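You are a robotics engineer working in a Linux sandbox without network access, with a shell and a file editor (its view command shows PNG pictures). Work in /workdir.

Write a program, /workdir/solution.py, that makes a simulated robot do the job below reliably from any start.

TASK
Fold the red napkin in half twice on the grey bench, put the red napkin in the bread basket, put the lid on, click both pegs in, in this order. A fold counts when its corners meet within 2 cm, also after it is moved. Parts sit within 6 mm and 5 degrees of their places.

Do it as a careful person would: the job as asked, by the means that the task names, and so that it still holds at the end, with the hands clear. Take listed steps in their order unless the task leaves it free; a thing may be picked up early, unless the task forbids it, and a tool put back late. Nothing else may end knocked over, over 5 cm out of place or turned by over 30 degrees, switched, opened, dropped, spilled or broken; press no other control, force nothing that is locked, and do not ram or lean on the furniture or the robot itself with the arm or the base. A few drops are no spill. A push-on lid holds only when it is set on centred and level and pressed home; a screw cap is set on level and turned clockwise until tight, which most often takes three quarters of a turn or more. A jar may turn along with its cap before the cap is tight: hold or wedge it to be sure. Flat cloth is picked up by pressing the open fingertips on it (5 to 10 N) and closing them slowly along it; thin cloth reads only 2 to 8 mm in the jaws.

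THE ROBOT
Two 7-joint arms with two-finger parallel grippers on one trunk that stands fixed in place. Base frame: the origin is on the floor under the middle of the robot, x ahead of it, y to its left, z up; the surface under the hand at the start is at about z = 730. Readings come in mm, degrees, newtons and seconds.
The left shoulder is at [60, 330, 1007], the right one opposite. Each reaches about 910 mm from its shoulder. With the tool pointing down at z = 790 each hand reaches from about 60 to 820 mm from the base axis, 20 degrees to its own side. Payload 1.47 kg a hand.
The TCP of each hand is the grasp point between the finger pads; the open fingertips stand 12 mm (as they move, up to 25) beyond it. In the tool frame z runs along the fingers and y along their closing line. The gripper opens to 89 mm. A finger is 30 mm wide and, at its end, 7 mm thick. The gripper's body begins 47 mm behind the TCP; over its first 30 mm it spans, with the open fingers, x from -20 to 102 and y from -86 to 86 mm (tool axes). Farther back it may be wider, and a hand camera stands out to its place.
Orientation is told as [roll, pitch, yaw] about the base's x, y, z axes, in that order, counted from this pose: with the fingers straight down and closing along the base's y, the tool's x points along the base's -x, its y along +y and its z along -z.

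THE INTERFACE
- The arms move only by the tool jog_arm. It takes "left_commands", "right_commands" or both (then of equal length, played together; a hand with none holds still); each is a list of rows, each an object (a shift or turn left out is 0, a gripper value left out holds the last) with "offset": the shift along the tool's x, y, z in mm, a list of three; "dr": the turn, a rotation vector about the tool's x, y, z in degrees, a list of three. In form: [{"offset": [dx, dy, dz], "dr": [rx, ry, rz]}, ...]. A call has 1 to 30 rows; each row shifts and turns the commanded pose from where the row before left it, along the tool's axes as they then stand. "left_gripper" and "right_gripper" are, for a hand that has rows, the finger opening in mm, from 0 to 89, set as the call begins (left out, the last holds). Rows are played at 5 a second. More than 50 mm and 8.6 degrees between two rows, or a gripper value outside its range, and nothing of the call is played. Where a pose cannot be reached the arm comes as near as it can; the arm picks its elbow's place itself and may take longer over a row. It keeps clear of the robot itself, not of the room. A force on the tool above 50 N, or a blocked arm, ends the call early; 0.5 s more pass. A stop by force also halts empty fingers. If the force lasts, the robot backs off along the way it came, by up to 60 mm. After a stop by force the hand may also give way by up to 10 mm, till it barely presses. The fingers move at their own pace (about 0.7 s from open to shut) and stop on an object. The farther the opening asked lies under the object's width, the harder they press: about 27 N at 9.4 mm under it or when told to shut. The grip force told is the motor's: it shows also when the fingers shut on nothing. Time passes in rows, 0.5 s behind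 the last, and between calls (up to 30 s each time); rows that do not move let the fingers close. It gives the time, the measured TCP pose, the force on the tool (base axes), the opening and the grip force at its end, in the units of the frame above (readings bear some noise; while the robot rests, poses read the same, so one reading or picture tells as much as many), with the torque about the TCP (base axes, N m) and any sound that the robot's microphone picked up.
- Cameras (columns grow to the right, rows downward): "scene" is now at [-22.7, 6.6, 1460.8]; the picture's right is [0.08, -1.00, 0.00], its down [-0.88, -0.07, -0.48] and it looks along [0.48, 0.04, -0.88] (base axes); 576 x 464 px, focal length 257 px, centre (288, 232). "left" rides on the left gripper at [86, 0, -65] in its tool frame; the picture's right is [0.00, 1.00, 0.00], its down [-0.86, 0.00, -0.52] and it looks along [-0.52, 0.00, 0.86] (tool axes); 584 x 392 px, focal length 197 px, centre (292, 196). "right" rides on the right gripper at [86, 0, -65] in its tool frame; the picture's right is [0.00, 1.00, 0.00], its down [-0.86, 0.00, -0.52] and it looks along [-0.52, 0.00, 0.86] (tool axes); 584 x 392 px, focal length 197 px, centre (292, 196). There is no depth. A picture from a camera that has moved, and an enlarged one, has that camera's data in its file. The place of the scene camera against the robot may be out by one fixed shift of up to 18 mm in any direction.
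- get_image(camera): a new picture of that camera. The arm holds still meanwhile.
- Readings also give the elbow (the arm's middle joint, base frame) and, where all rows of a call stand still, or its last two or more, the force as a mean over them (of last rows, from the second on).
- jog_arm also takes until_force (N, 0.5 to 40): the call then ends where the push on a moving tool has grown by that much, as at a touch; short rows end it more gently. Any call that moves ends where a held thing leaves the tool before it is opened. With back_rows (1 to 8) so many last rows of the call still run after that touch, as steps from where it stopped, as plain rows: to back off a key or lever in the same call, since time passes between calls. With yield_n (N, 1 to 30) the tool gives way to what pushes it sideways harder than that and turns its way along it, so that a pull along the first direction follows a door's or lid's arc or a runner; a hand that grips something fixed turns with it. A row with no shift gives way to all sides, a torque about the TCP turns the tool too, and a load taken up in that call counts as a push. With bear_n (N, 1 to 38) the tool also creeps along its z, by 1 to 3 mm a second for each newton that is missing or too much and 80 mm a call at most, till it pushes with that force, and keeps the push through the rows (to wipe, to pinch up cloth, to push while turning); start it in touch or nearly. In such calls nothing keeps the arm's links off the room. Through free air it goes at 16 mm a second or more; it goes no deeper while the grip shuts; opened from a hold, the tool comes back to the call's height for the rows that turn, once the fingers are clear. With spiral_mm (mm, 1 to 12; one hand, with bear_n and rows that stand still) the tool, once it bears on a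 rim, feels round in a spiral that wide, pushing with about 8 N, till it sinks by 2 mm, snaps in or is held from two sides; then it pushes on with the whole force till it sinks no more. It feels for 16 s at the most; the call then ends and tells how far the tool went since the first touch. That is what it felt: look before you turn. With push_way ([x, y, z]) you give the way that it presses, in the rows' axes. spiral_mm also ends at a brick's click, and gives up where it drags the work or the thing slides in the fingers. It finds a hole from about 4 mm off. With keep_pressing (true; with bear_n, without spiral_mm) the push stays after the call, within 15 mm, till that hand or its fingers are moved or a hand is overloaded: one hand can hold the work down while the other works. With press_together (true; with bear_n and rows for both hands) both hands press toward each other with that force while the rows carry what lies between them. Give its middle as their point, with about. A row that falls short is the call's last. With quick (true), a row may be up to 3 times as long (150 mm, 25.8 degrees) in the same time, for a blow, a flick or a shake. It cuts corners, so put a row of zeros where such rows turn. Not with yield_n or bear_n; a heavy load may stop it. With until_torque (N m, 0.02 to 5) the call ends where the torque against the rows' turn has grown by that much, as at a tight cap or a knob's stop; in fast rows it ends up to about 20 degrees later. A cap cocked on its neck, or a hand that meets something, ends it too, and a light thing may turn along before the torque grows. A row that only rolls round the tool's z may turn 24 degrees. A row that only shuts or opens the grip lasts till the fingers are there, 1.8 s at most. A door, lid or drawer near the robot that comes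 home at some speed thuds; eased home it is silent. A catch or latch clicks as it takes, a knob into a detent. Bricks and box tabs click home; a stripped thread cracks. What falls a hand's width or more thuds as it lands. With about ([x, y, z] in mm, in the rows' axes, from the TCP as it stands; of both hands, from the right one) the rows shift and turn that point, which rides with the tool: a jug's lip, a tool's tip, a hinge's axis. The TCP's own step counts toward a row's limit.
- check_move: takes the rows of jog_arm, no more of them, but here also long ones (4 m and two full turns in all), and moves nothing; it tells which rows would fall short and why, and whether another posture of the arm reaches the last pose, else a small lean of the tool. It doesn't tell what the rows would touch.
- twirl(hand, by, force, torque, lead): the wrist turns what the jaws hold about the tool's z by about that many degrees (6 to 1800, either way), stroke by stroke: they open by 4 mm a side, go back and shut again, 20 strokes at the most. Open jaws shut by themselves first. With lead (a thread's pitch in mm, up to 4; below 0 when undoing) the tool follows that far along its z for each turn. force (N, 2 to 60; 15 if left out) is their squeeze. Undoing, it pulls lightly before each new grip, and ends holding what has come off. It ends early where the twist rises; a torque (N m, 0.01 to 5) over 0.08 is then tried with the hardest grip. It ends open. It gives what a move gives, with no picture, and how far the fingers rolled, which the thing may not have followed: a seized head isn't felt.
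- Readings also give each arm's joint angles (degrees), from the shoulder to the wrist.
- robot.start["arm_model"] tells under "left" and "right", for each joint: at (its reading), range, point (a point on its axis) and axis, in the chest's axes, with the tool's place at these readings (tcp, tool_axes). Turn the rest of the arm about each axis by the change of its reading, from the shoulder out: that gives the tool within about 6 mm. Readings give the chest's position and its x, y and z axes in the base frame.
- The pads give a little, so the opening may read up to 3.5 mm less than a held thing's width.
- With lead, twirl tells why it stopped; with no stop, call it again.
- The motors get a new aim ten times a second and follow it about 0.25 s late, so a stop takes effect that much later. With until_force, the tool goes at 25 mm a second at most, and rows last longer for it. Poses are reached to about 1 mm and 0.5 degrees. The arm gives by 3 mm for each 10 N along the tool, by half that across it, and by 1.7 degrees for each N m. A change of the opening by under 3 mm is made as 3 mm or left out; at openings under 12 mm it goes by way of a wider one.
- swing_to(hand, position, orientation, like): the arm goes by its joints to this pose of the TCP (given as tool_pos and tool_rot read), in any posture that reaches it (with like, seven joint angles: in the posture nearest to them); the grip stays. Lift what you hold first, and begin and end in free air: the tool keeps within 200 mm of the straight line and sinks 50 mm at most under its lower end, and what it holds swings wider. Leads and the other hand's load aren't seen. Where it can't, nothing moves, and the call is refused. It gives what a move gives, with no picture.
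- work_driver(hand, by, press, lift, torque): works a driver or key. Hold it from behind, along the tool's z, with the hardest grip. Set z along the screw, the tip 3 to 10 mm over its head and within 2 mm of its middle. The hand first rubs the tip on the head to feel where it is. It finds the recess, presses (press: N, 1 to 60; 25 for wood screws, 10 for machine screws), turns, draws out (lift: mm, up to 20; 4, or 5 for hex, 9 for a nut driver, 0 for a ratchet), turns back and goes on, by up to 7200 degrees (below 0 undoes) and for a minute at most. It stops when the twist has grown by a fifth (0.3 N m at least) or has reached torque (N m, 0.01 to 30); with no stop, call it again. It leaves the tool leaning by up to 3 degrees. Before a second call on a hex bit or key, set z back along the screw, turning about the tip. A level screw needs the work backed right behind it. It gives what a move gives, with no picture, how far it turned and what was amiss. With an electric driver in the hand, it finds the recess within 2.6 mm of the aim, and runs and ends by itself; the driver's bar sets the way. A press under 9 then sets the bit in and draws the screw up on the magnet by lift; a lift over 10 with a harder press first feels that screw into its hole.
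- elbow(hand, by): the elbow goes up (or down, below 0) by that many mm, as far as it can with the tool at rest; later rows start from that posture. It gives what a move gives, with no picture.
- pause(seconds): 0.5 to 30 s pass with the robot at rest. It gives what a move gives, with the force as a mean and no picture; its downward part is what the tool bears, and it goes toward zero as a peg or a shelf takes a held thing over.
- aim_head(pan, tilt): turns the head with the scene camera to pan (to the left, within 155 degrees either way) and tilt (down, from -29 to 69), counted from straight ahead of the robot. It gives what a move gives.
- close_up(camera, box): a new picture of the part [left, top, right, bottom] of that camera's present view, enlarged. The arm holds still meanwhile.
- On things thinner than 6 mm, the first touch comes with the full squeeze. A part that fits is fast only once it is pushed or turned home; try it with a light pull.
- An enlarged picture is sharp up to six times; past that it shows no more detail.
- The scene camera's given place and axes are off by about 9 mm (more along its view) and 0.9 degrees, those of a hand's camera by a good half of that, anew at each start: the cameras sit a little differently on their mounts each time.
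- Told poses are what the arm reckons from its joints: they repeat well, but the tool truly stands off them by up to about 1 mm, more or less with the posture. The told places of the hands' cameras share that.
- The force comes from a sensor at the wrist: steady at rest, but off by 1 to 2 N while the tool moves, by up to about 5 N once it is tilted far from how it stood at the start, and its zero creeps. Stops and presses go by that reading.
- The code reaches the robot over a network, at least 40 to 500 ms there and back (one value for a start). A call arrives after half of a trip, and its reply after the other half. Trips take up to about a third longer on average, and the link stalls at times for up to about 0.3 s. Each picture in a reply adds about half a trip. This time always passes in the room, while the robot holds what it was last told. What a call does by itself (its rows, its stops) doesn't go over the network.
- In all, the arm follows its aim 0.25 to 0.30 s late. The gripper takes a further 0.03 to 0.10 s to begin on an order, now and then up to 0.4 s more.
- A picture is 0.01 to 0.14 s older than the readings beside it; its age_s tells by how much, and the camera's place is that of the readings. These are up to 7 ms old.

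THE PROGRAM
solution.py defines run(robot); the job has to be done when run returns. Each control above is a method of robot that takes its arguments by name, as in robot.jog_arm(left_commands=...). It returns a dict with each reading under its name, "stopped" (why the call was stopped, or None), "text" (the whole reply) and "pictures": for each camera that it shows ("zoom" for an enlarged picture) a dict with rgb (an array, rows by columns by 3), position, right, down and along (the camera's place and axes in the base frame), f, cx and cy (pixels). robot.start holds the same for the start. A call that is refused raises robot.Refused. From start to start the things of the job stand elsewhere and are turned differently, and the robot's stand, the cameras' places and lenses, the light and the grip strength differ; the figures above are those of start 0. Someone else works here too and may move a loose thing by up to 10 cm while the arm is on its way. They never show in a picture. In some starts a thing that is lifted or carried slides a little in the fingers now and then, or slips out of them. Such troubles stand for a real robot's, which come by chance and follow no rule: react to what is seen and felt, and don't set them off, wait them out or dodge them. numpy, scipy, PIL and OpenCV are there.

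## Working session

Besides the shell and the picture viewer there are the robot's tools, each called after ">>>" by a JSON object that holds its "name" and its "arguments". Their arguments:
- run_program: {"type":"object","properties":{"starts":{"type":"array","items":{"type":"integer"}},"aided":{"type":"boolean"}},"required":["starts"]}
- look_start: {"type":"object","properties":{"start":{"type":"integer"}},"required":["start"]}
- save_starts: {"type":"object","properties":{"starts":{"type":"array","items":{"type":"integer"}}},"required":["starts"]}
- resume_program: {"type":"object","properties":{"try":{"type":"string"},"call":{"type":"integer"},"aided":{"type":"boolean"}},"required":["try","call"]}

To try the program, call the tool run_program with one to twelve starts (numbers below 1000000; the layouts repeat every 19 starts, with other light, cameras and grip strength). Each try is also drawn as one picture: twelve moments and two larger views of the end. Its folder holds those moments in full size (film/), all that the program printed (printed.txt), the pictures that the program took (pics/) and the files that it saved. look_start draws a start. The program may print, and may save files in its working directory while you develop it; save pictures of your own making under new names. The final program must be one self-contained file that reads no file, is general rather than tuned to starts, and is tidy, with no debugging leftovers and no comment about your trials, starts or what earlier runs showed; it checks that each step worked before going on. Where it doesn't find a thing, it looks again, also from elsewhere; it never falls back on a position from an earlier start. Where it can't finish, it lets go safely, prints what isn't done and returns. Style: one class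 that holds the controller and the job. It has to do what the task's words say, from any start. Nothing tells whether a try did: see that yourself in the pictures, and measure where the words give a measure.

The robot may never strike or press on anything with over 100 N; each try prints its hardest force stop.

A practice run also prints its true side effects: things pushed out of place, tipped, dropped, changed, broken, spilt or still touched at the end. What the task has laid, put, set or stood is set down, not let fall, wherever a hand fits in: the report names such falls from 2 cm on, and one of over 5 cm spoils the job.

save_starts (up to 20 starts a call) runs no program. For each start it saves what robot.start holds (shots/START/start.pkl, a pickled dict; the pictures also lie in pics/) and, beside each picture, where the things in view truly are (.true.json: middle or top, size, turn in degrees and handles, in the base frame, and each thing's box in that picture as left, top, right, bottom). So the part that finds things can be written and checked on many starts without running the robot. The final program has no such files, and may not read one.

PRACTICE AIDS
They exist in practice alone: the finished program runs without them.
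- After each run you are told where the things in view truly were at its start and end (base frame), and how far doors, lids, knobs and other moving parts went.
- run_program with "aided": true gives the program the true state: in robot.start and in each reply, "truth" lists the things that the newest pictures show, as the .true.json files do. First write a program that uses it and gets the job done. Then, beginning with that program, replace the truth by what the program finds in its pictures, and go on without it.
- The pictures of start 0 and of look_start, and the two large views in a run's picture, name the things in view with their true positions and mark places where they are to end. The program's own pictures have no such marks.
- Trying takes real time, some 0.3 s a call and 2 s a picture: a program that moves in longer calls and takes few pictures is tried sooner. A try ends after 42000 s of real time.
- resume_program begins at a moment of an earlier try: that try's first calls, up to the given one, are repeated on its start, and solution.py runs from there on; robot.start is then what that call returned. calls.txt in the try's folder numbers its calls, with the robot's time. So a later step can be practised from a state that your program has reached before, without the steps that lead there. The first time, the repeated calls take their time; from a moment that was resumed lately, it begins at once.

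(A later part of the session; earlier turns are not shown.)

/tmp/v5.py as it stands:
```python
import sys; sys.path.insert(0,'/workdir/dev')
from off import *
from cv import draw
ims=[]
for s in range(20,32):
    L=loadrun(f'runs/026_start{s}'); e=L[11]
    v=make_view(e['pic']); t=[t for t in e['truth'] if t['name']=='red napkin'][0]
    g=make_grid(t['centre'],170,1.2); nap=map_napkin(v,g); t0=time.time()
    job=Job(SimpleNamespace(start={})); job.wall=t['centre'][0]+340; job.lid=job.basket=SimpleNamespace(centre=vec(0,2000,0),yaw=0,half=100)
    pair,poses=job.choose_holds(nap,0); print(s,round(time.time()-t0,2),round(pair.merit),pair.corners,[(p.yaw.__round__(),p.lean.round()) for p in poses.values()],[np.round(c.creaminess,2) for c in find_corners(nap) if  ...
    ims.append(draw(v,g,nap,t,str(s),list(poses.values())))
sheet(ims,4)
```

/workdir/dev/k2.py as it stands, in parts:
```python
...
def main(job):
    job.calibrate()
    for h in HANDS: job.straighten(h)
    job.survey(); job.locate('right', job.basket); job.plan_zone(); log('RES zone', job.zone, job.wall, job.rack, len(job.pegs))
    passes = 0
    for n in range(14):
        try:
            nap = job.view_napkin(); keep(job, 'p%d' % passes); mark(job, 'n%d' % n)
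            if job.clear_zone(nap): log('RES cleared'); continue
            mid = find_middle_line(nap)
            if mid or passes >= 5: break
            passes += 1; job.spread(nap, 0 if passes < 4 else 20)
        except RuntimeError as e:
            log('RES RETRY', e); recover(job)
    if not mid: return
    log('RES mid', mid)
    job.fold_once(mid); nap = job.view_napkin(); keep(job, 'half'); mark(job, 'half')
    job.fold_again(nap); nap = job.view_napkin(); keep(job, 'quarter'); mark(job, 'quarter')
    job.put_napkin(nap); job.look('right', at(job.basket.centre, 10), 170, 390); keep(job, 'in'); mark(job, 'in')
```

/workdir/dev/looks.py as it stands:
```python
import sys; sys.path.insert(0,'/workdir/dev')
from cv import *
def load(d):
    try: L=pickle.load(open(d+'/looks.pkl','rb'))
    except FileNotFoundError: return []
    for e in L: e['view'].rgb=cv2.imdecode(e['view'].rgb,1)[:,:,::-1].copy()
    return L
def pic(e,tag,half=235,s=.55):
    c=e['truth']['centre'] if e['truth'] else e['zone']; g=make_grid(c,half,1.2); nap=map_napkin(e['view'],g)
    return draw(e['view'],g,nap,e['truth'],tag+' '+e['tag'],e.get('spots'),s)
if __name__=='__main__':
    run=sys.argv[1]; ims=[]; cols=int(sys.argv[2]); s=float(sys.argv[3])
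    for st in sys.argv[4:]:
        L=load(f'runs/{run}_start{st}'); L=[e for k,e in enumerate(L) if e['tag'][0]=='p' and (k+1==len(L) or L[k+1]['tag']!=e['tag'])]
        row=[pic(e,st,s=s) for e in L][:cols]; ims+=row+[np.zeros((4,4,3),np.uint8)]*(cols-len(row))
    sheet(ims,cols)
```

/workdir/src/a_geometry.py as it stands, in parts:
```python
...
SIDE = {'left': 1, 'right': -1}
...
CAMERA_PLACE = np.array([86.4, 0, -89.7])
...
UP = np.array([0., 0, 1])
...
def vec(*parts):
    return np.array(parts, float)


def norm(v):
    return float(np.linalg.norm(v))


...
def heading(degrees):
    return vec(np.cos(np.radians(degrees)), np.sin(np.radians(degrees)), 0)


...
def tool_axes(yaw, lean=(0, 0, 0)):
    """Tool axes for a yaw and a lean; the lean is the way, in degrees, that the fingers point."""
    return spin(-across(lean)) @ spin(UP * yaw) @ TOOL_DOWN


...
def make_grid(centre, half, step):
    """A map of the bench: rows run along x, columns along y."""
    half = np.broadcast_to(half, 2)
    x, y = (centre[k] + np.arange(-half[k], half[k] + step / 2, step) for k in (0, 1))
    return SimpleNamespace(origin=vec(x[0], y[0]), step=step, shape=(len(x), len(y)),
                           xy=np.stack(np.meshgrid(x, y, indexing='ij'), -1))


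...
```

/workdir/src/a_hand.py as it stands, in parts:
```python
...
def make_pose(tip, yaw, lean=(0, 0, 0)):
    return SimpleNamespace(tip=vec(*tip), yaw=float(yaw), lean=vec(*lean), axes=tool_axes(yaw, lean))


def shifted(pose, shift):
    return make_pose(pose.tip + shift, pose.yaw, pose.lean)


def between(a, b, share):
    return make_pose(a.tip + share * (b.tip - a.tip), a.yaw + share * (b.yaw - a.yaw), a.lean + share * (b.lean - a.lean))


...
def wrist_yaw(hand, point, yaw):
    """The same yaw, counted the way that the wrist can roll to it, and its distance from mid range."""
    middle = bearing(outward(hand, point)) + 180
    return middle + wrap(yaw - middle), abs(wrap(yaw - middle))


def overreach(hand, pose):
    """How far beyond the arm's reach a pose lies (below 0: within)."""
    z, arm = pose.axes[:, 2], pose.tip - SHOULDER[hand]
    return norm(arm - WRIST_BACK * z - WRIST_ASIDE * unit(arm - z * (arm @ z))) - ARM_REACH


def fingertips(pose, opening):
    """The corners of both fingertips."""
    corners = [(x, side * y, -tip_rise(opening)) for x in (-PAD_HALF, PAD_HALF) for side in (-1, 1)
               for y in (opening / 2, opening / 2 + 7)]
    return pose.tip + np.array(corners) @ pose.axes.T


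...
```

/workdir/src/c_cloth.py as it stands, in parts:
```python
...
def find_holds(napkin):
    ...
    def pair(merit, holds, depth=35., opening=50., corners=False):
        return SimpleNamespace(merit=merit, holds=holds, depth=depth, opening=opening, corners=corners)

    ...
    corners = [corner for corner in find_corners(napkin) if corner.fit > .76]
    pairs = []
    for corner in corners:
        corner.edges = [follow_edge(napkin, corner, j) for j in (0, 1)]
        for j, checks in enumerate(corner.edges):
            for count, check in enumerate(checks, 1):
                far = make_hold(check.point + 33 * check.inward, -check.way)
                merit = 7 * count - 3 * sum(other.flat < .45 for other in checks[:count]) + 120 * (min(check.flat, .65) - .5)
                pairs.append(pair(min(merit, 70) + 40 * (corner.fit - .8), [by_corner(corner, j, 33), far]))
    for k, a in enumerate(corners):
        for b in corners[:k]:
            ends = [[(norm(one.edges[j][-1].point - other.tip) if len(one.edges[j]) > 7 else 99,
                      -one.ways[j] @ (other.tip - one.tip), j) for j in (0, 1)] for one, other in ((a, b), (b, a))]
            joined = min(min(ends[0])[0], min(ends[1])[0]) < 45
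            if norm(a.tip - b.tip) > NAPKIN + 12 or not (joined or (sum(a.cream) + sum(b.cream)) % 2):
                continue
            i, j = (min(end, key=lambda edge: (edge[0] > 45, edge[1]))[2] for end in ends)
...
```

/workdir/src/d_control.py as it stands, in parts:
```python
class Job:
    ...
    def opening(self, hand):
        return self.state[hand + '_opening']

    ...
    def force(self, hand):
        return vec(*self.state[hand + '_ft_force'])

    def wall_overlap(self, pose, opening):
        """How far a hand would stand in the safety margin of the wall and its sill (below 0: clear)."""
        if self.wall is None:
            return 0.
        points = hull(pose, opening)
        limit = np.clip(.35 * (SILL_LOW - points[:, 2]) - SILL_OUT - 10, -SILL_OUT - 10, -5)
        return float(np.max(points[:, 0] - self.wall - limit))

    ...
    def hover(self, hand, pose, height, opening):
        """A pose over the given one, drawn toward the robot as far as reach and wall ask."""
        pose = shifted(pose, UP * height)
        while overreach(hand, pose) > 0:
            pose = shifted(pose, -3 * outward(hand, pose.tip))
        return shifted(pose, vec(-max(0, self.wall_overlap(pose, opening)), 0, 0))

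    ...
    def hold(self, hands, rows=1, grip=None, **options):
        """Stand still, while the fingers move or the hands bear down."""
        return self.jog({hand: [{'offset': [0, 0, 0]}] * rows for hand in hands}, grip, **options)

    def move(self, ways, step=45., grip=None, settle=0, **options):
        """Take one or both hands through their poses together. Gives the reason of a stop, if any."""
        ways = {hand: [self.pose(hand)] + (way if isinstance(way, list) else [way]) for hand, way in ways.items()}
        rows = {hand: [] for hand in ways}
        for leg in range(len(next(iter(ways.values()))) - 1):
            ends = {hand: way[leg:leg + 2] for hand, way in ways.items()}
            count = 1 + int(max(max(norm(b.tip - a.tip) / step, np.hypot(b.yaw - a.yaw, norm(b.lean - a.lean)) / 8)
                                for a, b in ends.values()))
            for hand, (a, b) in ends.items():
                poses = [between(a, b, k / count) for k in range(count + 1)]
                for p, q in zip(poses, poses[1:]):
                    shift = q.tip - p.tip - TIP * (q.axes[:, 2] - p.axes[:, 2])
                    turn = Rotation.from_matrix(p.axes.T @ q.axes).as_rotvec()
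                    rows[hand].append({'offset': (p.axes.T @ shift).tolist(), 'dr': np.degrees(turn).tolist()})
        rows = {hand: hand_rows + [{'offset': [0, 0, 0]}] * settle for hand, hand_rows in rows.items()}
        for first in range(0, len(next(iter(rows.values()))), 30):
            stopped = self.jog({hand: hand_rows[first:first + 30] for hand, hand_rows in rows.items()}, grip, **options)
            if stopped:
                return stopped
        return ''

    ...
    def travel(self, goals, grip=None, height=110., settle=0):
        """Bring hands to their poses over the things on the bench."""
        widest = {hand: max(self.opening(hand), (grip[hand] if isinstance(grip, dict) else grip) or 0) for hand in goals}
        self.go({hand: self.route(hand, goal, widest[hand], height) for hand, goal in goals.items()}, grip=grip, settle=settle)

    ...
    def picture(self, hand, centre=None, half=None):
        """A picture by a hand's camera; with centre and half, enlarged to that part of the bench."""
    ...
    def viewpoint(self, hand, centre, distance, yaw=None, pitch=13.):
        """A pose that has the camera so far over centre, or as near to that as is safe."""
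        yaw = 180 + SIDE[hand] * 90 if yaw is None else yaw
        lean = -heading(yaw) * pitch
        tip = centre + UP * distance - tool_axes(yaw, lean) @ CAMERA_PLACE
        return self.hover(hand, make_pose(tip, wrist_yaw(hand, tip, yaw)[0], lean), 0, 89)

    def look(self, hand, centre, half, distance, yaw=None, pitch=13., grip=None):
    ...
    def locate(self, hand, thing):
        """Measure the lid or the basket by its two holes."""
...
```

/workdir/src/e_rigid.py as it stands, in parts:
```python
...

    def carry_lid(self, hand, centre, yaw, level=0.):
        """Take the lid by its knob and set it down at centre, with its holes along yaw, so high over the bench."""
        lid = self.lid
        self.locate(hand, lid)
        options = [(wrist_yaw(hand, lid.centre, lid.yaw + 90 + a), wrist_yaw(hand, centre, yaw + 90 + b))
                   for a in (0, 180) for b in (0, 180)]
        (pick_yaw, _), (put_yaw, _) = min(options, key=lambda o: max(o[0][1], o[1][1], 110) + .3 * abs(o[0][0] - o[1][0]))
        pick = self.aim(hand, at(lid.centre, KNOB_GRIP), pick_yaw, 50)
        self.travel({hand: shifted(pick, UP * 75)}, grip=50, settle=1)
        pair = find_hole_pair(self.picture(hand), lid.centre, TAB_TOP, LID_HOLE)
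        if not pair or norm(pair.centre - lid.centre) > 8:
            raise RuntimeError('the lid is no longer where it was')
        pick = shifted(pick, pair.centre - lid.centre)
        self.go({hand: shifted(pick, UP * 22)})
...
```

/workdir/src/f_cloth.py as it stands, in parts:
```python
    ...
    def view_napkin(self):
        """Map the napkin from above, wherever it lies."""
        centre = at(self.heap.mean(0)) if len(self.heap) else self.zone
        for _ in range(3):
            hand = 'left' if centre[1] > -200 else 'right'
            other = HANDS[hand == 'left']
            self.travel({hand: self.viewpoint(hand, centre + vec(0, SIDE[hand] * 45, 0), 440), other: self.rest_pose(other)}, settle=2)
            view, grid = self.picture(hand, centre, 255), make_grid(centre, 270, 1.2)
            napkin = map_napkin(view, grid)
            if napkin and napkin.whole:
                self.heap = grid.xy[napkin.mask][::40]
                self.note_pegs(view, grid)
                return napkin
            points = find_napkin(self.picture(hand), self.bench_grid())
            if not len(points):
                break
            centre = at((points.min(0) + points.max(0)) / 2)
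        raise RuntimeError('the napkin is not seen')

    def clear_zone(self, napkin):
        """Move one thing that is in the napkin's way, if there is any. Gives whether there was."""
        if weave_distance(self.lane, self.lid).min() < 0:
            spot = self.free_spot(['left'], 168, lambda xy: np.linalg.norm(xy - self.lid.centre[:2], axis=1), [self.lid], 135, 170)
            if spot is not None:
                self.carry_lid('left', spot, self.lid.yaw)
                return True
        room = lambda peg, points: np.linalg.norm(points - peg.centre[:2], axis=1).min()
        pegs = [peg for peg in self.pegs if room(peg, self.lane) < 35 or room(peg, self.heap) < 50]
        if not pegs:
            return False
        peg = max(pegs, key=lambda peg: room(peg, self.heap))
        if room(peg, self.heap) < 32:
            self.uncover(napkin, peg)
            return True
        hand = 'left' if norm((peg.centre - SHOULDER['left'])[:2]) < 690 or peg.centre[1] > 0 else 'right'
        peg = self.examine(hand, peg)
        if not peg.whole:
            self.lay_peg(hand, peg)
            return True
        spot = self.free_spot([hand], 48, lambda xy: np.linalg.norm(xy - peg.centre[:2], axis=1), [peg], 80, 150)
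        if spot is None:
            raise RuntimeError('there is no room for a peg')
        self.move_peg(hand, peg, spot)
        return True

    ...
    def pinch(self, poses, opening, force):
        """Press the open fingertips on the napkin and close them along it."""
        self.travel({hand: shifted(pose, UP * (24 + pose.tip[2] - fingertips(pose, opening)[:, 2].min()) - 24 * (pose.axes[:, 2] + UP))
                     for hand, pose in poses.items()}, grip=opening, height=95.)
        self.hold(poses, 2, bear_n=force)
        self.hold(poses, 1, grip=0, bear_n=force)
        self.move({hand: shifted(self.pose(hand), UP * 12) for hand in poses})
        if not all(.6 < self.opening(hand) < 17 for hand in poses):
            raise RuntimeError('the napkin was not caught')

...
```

View /workdir/view/m.png

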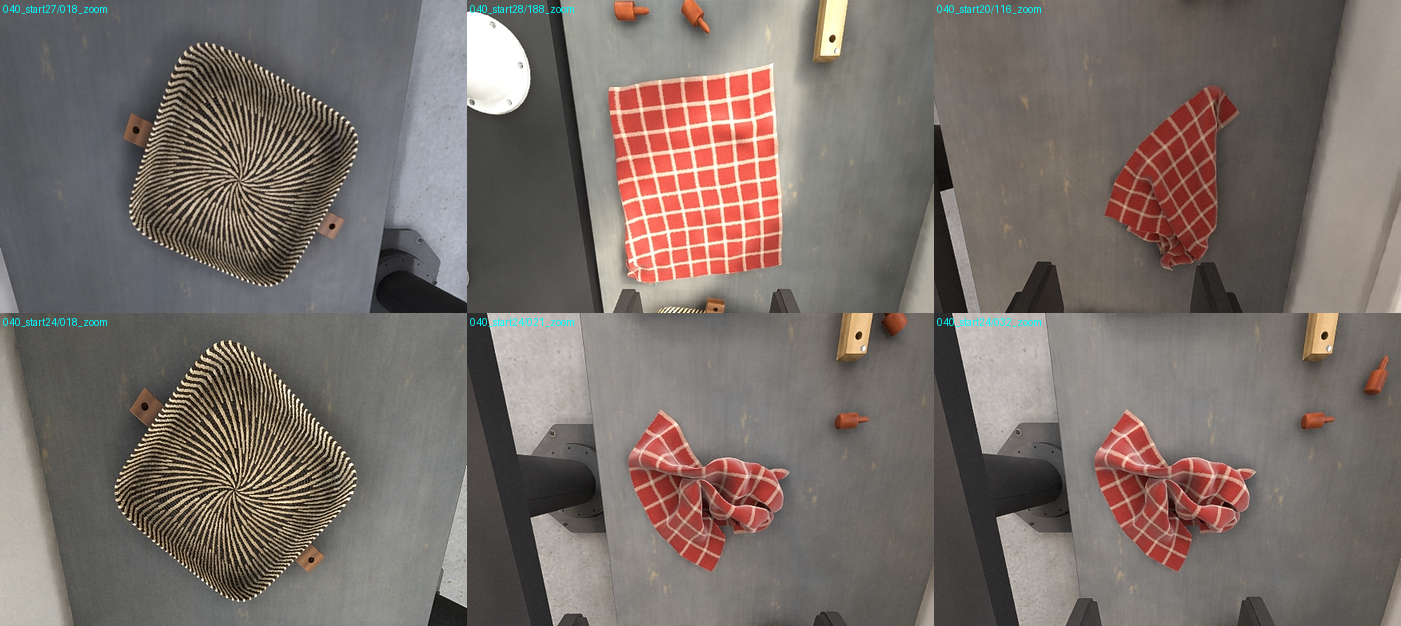

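```bash
cd /workdir; python3 - <<'E'
def sub(path, old, new):
    s=open(path).read(); assert old in s, (path, old[:50]); open(path,'w').write(s.replace(old,new))
D='/workdir/src/d_control.py'; F='/workdir/src/f_cloth.py'; C='/workdir/src/c_cloth.py'; E='/workdir/src/e_rigid.py'
sub(D,'''        lean = -heading(yaw) * pitch
        tip = centre + UP * distance - tool_axes(yaw, lean) @ CAMERA_PLACE
        return self.hover(hand, make_pose(tip, wrist_yaw(hand, tip, yaw)[0], lean), 0, 89)
''','''        for back in range(0, 200, 8):
            lean = vec(.15 * min(back, 110), 0, 0) - heading(yaw) * pitch
            tip = centre + vec(-back, 0, distance) - tool_axes(yaw, lean) @ CAMERA_PLACE
            pose = make_pose(tip, wrist_yaw(hand, tip, yaw)[0], lean)
            if max(overreach(hand, pose), self.wall_overlap(pose, 89)) <= 0:
                break
        return self.hover(hand, pose, 0, 89)
''')
sub(D,'''            count = 1 + int(max(max(norm(b.tip - a.tip) / step, np.hypot(b.yaw - a.yaw, norm(b.lean - a.lean)) / 8)
                                for a, b in ends.values()))
            for hand, (a, b) in ends.items():
                poses = [between(a, b, k / count) for k in range(count + 1)]
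                for p, q in zip(poses, poses[1:]):
''','''            count = 1 + int(max(max(norm(b.tip - a.tip) / step, np.hypot(b.yaw - a.yaw, norm(b.lean - a.lean)) / 8)
                                for a, b in ends.values()))
            while True:
                tracks = {hand: self.track(a, b, count, self.opening(hand)) for hand, (a, b) in ends.items()}
                if all(norm(q.tip - p.tip) < 45.5 for poses in tracks.values() for p, q in zip(poses, poses[1:])):
                    break
                count += 1
            for hand, poses in tracks.items():
                for p, q in zip(poses, poses[1:]):
''')
sub(D,'''    def move(self, ways,''','''    def track(self, start, end, count, opening):
        """So many steps from pose to pose; a hand that turns on the way gives way to the wall."""
        poses = [between(start, end, k / count) for k in range(count + 1)]
        if abs(end.yaw - start.yaw) < 10:
            return poses
        overlaps = [self.wall_overlap(pose, opening) for pose in poses]
        return [shifted(pose, vec(min(0, max(0, overlaps[0], overlaps[-1]) - overlap), 0, 0)) for pose, overlap in zip(poses, overlaps)]

    def move(self, ways,''')
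sub(F,"hand = 'left' if centre[1] > -200 else 'right'","hand = 'left' if centre[1] > -70 else 'right'")
sub(F,"centre + vec(0, SIDE[hand] * 45, 0), 440)","centre, 480)")
sub(F,"self.picture(hand, centre, 255), make_grid(centre, 270, 1.2)","self.picture(hand, centre, 245), make_grid(centre, (290, 250), 1.2)")
sub(F,'''        self.travel({hand: shifted(pose, UP * (24 + pose.tip[2] - fingertips(pose, opening)[:, 2].min()) - 24 * (pose.axes[:, 2] + UP))
                     for hand, pose in poses.items()}, grip=opening, height=95.)
        self.hold(poses, 2, bear_n=force)
''','''        low = {hand: shifted(pose, UP * (2 + pose.tip[2] - fingertips(pose, opening)[:, 2].min())) for hand, pose in poses.items()}
        self.travel({hand: shifted(pose, UP * 22) for hand, pose in low.items()}, grip=opening, height=95.)
        self.move(low, step=6., until_force=force)
        for _ in range(5):
            self.hold(poses, 2, bear_n=force)
            if all(self.force(hand)[2] > force / 2 for hand in poses):
                break
''')
sub(F,"self.carry_lid('left', spot, self.lid.yaw)","self.carry_lid('left', spot)")
sub(E,'''    def carry_lid(self, hand, centre, yaw, level=0.):''','''    def carry_lid(self, hand, centre, yaw=None, level=0.):''')
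sub(E,'''        self.locate(hand, lid)
''','''        self.locate(hand, lid)
        yaw = lid.yaw if yaw is None else yaw
''')
sub(C,"pairs.append(pair(min(merit, 70) + 40 * (corner.fit - .8),","pairs.append(pair(min(merit + 12, 70) + 40 * (corner.fit - .8),")
sub('/workdir/dev/k2.py',"job.locate('right', job.basket);","job.locate('right', job.basket); job.locate('left', job.lid); mid = None;")
E
./build.sh dev/k2.py; python3 /tmp/v5.py | cut -c1-12 | tr '\n' ';'
```

```text
20 0.49 17 F;21 0.6 56 Fa;22 0.23 14 F;23 0.54 45 F;24 1.01 81 T;25 0.44 56 F;26 0.62 76 F;27 0.49 51 F;28 0.53 58 F;29 0.53 43 F;30 0.17 14 F;31 0.21 14 F;
```

>>> {"name": "run_program", "arguments": {"starts": [20,21,22,23,24,25,26,27,28,29,30,31], "aided": true}}

```text
start 20: the program ran to its end; ended at 286 s after 133 calls; force stops 0; side effects: none; picture: runs/041_start20/film.png
truly, at the start (base frame, mm): red napkin middle [487.0, -15.0, 752.0], its own corners [[581.0, 15.0, 745.0], [512.0, -66.0, 731.0], [494.0, -62.0, 778.0], [433.0, 114.0, 731.0]], 26% lying open; grey bench top [525.0, 40.0, 730.0], turned -90.0 degrees; bread basket top [464.0, -425.0, 734.0], turned -170.0 degrees; bread basket middle [464.0, -425.0, 757.0], turned -170.0 degrees; woven basket lid middle [439.0, 481.0, 757.0], turned -178.0 degrees; red lid peg middle [617.0, 142.0, 740.0], turned 132.0 degrees; red lid peg middle [373.0, 201.0, 740.0], turned 159.0 degrees
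truly, at the end (base frame, mm): red napkin middle [442.0, -11.0, 735.0], its own corners [[398.0, 151.0, 731.0], [595.0, 140.0, 731.0], [582.0, -191.0, 731.0], [291.0, -146.0, 731.0]], 74% lying open; grey bench top [525.0, 40.0, 730.0], turned -90.0 degrees; bread basket top [464.0, -425.0, 734.0], turned -170.0 degrees; bread basket middle [464.0, -425.0, 757.0], turned -170.0 degrees; woven basket lid middle [439.0, 481.0, 757.0], turned -178.0 degrees; red lid peg middle [672.0, 261.0, 741.0], turned 91.0 degrees; red lid peg middle [373.0, 258.0, 741.0], turned 91.0 degrees

start 21: the program ran to its end; ended at 282 s after 150 calls; force stops 0; side effects: none; picture: runs/041_start21/film.png
truly, at the start (base frame, mm): red napkin middle [526.0, -34.0, 748.0], its own corners [[641.0, 12.0, 734.0], [553.0, -87.0, 731.0], [552.0, -162.0, 749.0], [427.0, 89.0, 731.0]], 32% lying open; bread basket top [602.0, -346.0, 734.0], turned -153.0 degrees; bread basket middle [602.0, -346.0, 757.0], turned -153.0 degrees; woven basket lid middle [458.0, 342.0, 757.0], turned 16.0 degrees; red lid peg middle [607.0, 93.0, 740.0], turned 148.0 degrees; red lid peg middle [692.0, 43.0, 740.0], turned -157.0 degrees
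truly, at the end (base frame, mm): red napkin middle [545.0, -5.0, 733.0], its own corners [[649.0, 168.0, 731.0], [660.0, -174.0, 731.0], [403.0, -183.0, 734.0], [387.0, 161.0, 731.0]], 78% lying open; grey bench top [575.0, -10.0, 730.0], turned -90.0 degrees; bread basket top [602.0, -346.0, 734.0], turned -153.0 degrees; bread basket middle [602.0, -346.0, 757.0], turned -153.0 degrees; woven basket lid middle [458.0, 371.0, 757.0], turned 16.0 degrees; red lid peg middle [717.0, 253.0, 741.0], turned 91.0 degrees; red lid peg middle [706.0, 313.0, 741.0], turned 90.0 degrees
truly, parts that move: second right window handle turns from 0 (shut) to 90 (open) degrees: 0 at the start, 0 to 0 on the way, 0 at the end; second left window handle turns from 0 (shut) to 90 (open) degrees: 0 at the start, 0 to 0 on the way, 0 at the end

start 22: the program ran to its end; ended at 210 s after 98 calls; force stops 0; side effects: none; picture: runs/041_start22/film.png
truly, at the start (base frame, mm): red napkin middle [404.0, 1.0, 751.0], its own corners [[472.0, 85.0, 732.0], [430.0, -34.0, 730.0], [445.0, -37.0, 731.0], [356.0, 54.0, 731.0]], 20% lying open; grey bench top [475.0, -10.0, 730.0], turned -90.0 degrees; bread basket top [458.0, -444.0, 734.0], turned 134.0 degrees; bread basket middle [458.0, -444.0, 757.0], turned 134.0 degrees; woven basket lid middle [377.0, 337.0, 757.0], turned -94.0 degrees; red lid peg middle [705.0, 162.0, 740.0], turned 73.0 degrees; red lid peg middle [691.0, 292.0, 740.0], turned 101.0 degrees
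truly, at the end (base frame, mm): red napkin middle [453.0, -25.0, 735.0], its own corners [[299.0, 146.0, 732.0], [592.0, 126.0, 743.0], [561.0, -196.0, 731.0], [312.0, -191.0, 742.0]], 80% lying open; grey bench top [475.0, -10.0, 730.0], turned -90.0 degrees; bread basket top [458.0, -444.0, 734.0], turned 134.0 degrees; bread basket middle [458.0, -444.0, 757.0], turned 134.0 degrees; woven basket lid middle [377.0, 337.0, 757.0], turned -94.0 degrees; red lid peg middle [705.0, 162.0, 740.0], turned 73.0 degrees; red lid peg middle [691.0, 292.0, 740.0], turned 101.0 degrees

start 23: the program ran to its end; ended at 270 s after 116 calls; force stops 0; side effects: none; picture: runs/041_start23/film.png
truly, at the start (base frame, mm): red napkin middle [526.0, 38.0, 750.0], its own corners [[620.0, 85.0, 731.0], [551.0, -18.0, 731.0], [546.0, -89.0, 735.0], [436.0, 157.0, 731.0]], 30% lying open; grey bench top [575.0, 40.0, 730.0], turned -90.0 degrees; bread basket top [597.0, -228.0, 734.0], turned -92.0 degrees; bread basket middle [597.0, -228.0, 757.0], turned -92.0 degrees; woven basket lid middle [470.0, 400.0, 757.0], turned -95.0 degrees; red lid peg middle [524.0, 177.0, 740.0], turned -141.0 degrees; red lid peg middle [602.0, 145.0, 740.0], turned 126.0 degrees
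truly, at the end (base frame, mm): red napkin middle [446.0, 121.0, 736.0], its own corners [[585.0, 260.0, 734.0], [607.0, -38.0, 742.0], [334.0, -37.0, 731.0], [350.0, 230.0, 730.0]], 70% lying open; grey bench top [575.0, 40.0, 730.0], turned -90.0 degrees; bread basket top [597.0, -228.0, 734.0], turned -92.0 degrees; bread basket middle [597.0, -228.0, 757.0], turned -92.0 degrees; woven basket lid middle [473.0, 458.0, 757.0], turned -95.0 degrees; red lid peg middle [649.0, 370.0, 741.0], turned -91.0 degrees; red lid peg middle [720.0, 319.0, 741.0], turned 91.0 degrees

start 24: the program ran to its end; ended at 230 s after 106 calls; force stops 0; side effects: none; picture: runs/041_start24/film.png
truly, at the start (base frame, mm): red napkin middle [521.0, -2.0, 752.0], its own corners [[640.0, 37.0, 731.0], [553.0, -67.0, 731.0], [514.0, -139.0, 731.0], [433.0, 129.0, 731.0]], 32% lying open; grey bench top [625.0, -10.0, 730.0], turned -90.0 degrees; bread basket top [653.0, -404.0, 734.0], turned -131.0 degrees; bread basket middle [653.0, -404.0, 757.0], turned -131.0 degrees; woven basket lid middle [503.0, 380.0, 757.0], turned -88.0 degrees; red lid peg middle [751.0, 239.0, 740.0], turned -43.0 degrees; red lid peg middle [724.0, 111.0, 740.0], turned -176.0 degrees
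truly, at the end (base frame, mm): red napkin middle [508.0, 7.0, 736.0], its own corners [[650.0, 173.0, 731.0], [651.0, -92.0, 731.0], [379.0, -145.0, 736.0], [384.0, 150.0, 731.0]], 71% lying open; grey bench top [625.0, -10.0, 730.0], turned -90.0 degrees; bread basket top [653.0, -404.0, 734.0], turned -131.0 degrees; bread basket middle [653.0, -404.0, 757.0], turned -131.0 degrees; woven basket lid middle [503.0, 380.0, 757.0], turned -88.0 degrees; red lid peg middle [729.0, 325.0, 741.0], turned 149.0 degrees; red lid peg middle [718.0, 388.0, 741.0], turned -91.0 degrees
truly, parts that move: second right window handle turns from 0 (shut) to 90 (open) degrees: 0 at the start, 0 to 0 on the way, 0 at the end; second left window handle turns from 0 (shut) to 90 (open) degrees: 0 at the start, 0 to 0 on the way, 0 at the end

start 25: the program ran to its end; ended at 220 s after 99 calls; force stops 0; side effects: none; picture: runs/041_start25/film.png
truly, at the start (base frame, mm): red napkin middle [458.0, 159.0, 755.0], its own corners [[562.0, 190.0, 732.0], [476.0, 106.0, 730.0], [470.0, 123.0, 753.0], [383.0, 271.0, 731.0]], 27% lying open; grey bench top [475.0, 140.0, 730.0], turned -90.0 degrees; bread basket top [446.0, -278.0, 734.0], turned 143.0 degrees; bread basket middle [446.0, -278.0, 757.0], turned 143.0 degrees; woven basket lid middle [339.0, 449.0, 757.0], turned 6.0 degrees; red lid peg middle [582.0, 475.0, 740.0], turned 138.0 degrees; red lid peg middle [682.0, 176.0, 740.0], turned -163.0 degrees
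truly, at the end (base frame, mm): red napkin middle [389.0, -21.0, 741.0], its own corners [[289.0, 42.0, 731.0], [329.0, -48.0, 732.0], [496.0, -113.0, 732.0], [306.0, 48.0, 752.0]], 28% lying open; grey bench top [475.0, 140.0, 730.0], turned -90.0 degrees; bread basket top [446.0, -278.0, 734.0], turned 143.0 degrees; bread basket middle [446.0, -278.0, 757.0], turned 143.0 degrees; woven basket lid middle [339.0, 449.0, 757.0], turned 6.0 degrees; red lid peg middle [582.0, 475.0, 740.0], turned 138.0 degrees; red lid peg middle [624.0, 319.0, 741.0], turned -47.0 degrees
truly, parts that move: second left window handle turns from 0 (shut) to 90 (open) degrees: 0 at the start, 0 to 0 on the way, 0 at the end; second right window handle turns from 0 (shut) to 90 (open) degrees: 0 at the start, 0 to 0 on the way, 0 at the end

start 26: the program ran to its end; ended at 190 s after 92 calls; force stops 1, the hardest at 50 N; side effects: none; picture: runs/041_start26/film.png
truly, at the start (base frame, mm): red napkin middle [433.0, 115.0, 750.0], its own corners [[538.0, 172.0, 735.0], [468.0, 65.0, 731.0], [461.0, 59.0, 758.0], [303.0, 229.0, 731.0]], 31% lying open; grey bench top [525.0, 140.0, 730.0], turned -90.0 degrees; bread basket top [569.0, -302.0, 734.0], turned -31.0 degrees; bread basket middle [569.0, -302.0, 757.0], turned -31.0 degrees; woven basket lid middle [417.0, 485.0, 757.0], turned 6.0 degrees; red lid peg middle [606.0, 457.0, 740.0], turned 66.0 degrees; red lid peg middle [790.0, 425.0, 740.0], turned -79.0 degrees
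truly, at the end (base frame, mm): red napkin middle [440.0, 55.0, 735.0], its own corners [[565.0, 242.0, 731.0], [595.0, -100.0, 731.0], [300.0, -119.0, 731.0], [296.0, 189.0, 731.0]], 75% lying open; grey bench top [525.0, 140.0, 730.0], turned -90.0 degrees; bread basket top [569.0, -302.0, 734.0], turned -31.0 degrees; bread basket middle [569.0, -302.0, 757.0], turned -31.0 degrees; woven basket lid middle [417.0, 485.0, 757.0], turned 6.0 degrees; red lid peg middle [606.0, 457.0, 740.0], turned 66.0 degrees; red lid peg middle [790.0, 425.0, 740.0], turned -79.0 degrees

start 27: the program ran to its end; ended at 223 s after 100 calls; force stops 0; side effects: bread napkin is still touched; picture: runs/041_start27/film.png
truly, at the start (base frame, mm): red napkin middle [694.0, -37.0, 753.0], its own corners [[778.0, 8.0, 731.0], [728.0, -110.0, 731.0], [712.0, -175.0, 731.0], [622.0, 50.0, 731.0]], 30% lying open; grey bench top [725.0, -60.0, 730.0], turned -90.0 degrees; bread basket top [651.0, -429.0, 734.0], turned -115.0 degrees; bread basket middle [651.0, -429.0, 757.0], turned -115.0 degrees; woven basket lid middle [683.0, 369.0, 757.0], turned 31.0 degrees; red lid peg middle [723.0, 25.0, 740.0], turned -171.0 degrees; red lid peg middle [647.0, 99.0, 740.0], turned 36.0 degrees
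truly, at the end (base frame, mm): red napkin middle [851.0, -86.0, 844.0], its own corners [[812.0, -109.0, 778.0], [823.0, -41.0, 810.0], [850.0, 62.0, 755.0], [930.0, -137.0, 731.0]], 15% lying open; grey bench top [725.0, -60.0, 730.0], turned -90.0 degrees; bread basket top [651.0, -429.0, 734.0], turned -115.0 degrees; bread basket middle [651.0, -429.0, 757.0], turned -115.0 degrees; woven basket lid middle [683.0, 369.0, 757.0], turned 31.0 degrees; red lid peg middle [506.0, 268.0, 741.0], turned 136.0 degrees; red lid peg middle [557.0, 232.0, 741.0], turned 136.0 degrees
truly, parts that move: second left window handle turns from 0 (shut) to 90 (open) degrees: 0 at the start, 0 to 0 on the way, 0 at the end; second right window handle turns from 0 (shut) to 90 (open) degrees: 0 at the start, 0 to 0 on the way, 0 at the end
ERR stopped in row 8 (right hand): the arm was blocked; the commanded pose is now th

start 28: the program ran to its end; ended at 233 s after 105 calls; force stops 0; side effects: none; picture: runs/041_start28/film.png
truly, at the start (base frame, mm): red napkin middle [446.0, 128.0, 751.0], its own corners [[553.0, 190.0, 738.0], [494.0, 74.0, 731.0], [505.0, 88.0, 750.0], [309.0, 195.0, 731.0]], 28% lying open; grey bench top [475.0, 140.0, 730.0], turned -90.0 degrees; bread basket top [379.0, -209.0, 734.0], turned -9.0 degrees; bread basket middle [379.0, -209.0, 757.0], turned -9.0 degrees; woven basket lid middle [397.0, 599.0, 757.0], turned -107.0 degrees; red lid peg middle [365.0, 352.0, 740.0], turned 22.0 degrees; red lid peg middle [260.0, 217.0, 740.0], turned 82.0 degrees
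truly, at the end (base frame, mm): red napkin middle [466.0, 107.0, 736.0], its own corners [[604.0, 266.0, 731.0], [567.0, -40.0, 742.0], [388.0, 5.0, 731.0], [300.0, 260.0, 731.0]], 70% lying open; grey bench top [475.0, 140.0, 730.0], turned -90.0 degrees; bread basket top [379.0, -209.0, 734.0], turned -9.0 degrees; bread basket middle [379.0, -209.0, 757.0], turned -9.0 degrees; woven basket lid middle [397.0, 599.0, 757.0], turned -107.0 degrees; red lid peg middle [371.0, 392.0, 741.0], turned 46.0 degrees; red lid peg middle [279.0, 395.0, 741.0], turned 92.0 degrees

start 29: the program ran to its end; ended at 260 s after 114 calls; force stops 0; side effects: none; picture: runs/041_start29/film.png
truly, at the start (base frame, mm): red napkin middle [500.0, -1.0, 751.0], its own corners [[588.0, 59.0, 731.0], [526.0, -45.0, 731.0], [488.0, -45.0, 767.0], [422.0, 116.0, 731.0]], 28% lying open; grey bench top [525.0, 40.0, 730.0], turned -90.0 degrees; bread basket top [584.0, -372.0, 734.0], turned -115.0 degrees; bread basket middle [584.0, -372.0, 757.0], turned -115.0 degrees; woven basket lid middle [422.0, 401.0, 757.0], turned -99.0 degrees; red lid peg middle [373.0, 209.0, 740.0], turned 10.0 degrees; red lid peg middle [665.0, 147.0, 740.0], turned 152.0 degrees
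truly, at the end (base frame, mm): red napkin middle [492.0, 4.0, 734.0], its own corners [[623.0, 169.0, 732.0], [610.0, -159.0, 731.0], [343.0, -171.0, 731.0], [344.0, 171.0, 731.0]], 78% lying open; grey bench top [525.0, 40.0, 730.0], turned -90.0 degrees; bread basket top [584.0, -372.0, 734.0], turned -115.0 degrees; bread basket middle [584.0, -372.0, 757.0], turned -115.0 degrees; woven basket lid middle [422.0, 401.0, 757.0], turned -99.0 degrees; red lid peg middle [664.0, 256.0, 741.0], turned 136.0 degrees; red lid peg middle [667.0, 323.0, 741.0], turned -92.0 degrees
truly, parts that move: second right window handle turns from 0 (shut) to 90 (open) degrees: 0 at the start, 0 to 0 on the way, 0 at the end; second left window handle turns from 0 (shut) to 90 (open) degrees: 0 at the start, 0 to 0 on the way, 0 at the end

start 30: the program ran to its end; ended at 217 s after 100 calls; force stops 0; side effects: none; picture: runs/041_start30/film.png
truly, at the start (base frame, mm): red napkin middle [569.0, 9.0, 754.0], its own corners [[657.0, 98.0, 736.0], [614.0, -18.0, 731.0], [642.0, -4.0, 777.0], [515.0, 84.0, 731.0]], 22% lying open; bread basket top [631.0, -361.0, 734.0], turned 3.0 degrees; bread basket middle [631.0, -361.0, 757.0], turned 3.0 degrees; woven basket lid middle [511.0, 324.0, 757.0], turned -88.0 degrees; red lid peg middle [732.0, 328.0, 740.0], turned 2.0 degrees; red lid peg middle [820.0, 224.0, 740.0], turned 75.0 degrees
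truly, at the end (base frame, mm): red napkin middle [533.0, -3.0, 734.0], its own corners [[456.0, 157.0, 731.0], [672.0, 171.0, 731.0], [688.0, -166.0, 731.0], [408.0, -173.0, 732.0]], 76% lying open; grey bench top [625.0, -10.0, 730.0], turned -90.0 degrees; bread basket top [631.0, -361.0, 734.0], turned 3.0 degrees; bread basket middle [631.0, -361.0, 757.0], turned 3.0 degrees; woven basket lid middle [511.0, 324.0, 757.0], turned -88.0 degrees; red lid peg middle [732.0, 328.0, 740.0], turned 2.0 degrees; red lid peg middle [820.0, 224.0, 740.0], turned 75.0 degrees
truly, parts that move: second right window handle turns from 0 (shut) to 90 (open) degrees: 0 at the start, 0 to 0 on the way, 0 at the end; second left window handle turns from 0 (shut) to 90 (open) degrees: 0 at the start, 0 to 0 on the way, 0 at the end

start 31: the program ran to its end; ended at 288 s after 129 calls; force stops 0; side effects: none; picture: runs/041_start31/film.png
truly, at the start (base frame, mm): red napkin middle [487.0, 25.0, 752.0], its own corners [[596.0, 49.0, 731.0], [514.0, -28.0, 731.0], [513.0, -47.0, 752.0], [441.0, 119.0, 731.0]], 25% lying open; grey bench top [525.0, 40.0, 730.0], turned -90.0 degrees; bread basket top [549.0, -293.0, 734.0], turned -135.0 degrees; bread basket middle [549.0, -293.0, 757.0], turned -135.0 degrees; woven basket lid middle [550.0, 480.0, 757.0], turned -76.0 degrees; red lid peg middle [314.0, 85.0, 740.0], turned -36.0 degrees; red lid peg middle [293.0, 251.0, 740.0], turned 140.0 degrees
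truly, at the end (base frame, mm): red napkin middle [515.0, 43.0, 733.0], its own corners [[351.0, 214.0, 731.0], [348.0, -123.0, 731.0], [638.0, -131.0, 731.0], [641.0, 208.0, 731.0]], 87% lying open; grey bench top [525.0, 40.0, 730.0], turned -90.0 degrees; bread basket top [549.0, -293.0, 734.0], turned -135.0 degrees; bread basket middle [549.0, -293.0, 757.0], turned -135.0 degrees; woven basket lid middle [550.0, 480.0, 757.0], turned -76.0 degrees; red lid peg middle [381.0, 307.0, 741.0], turned 136.0 degrees; red lid peg middle [306.0, 301.0, 741.0], turned -89.0 degrees
```

```bash
cd /workdir; grep -H 'RES RETRY' runs/041_*/log.txt | cut -c10-110; python3 dev/looks.py 041 6 .56 20 21 22 23 24 25; cp view/m.png view/m1.png; python3 dev/looks.py 041 6 .56 26 27 28 29 30 31
```

```text
start24/log.txt:RES RETRY the napkin was not caught
start24/log.txt:RES RETRY the napkin was not caught
start25/log.txt:RES RETRY the napkin was not caught
start26/log.txt:RES RETRY stopped in row 1 (left hand): the force on the tool passed its limit at 50 
start27/log.txt:RES RETRY the napkin was not caught
start27/log.txt:RES RETRY a hand does not get to its place
start27/log.txt:    log('RES RETRY', e); recover(job)
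start29/log.txt:RES RETRY the napkin was not caught
start31/log.txt:RES RETRY the peg was missed
```

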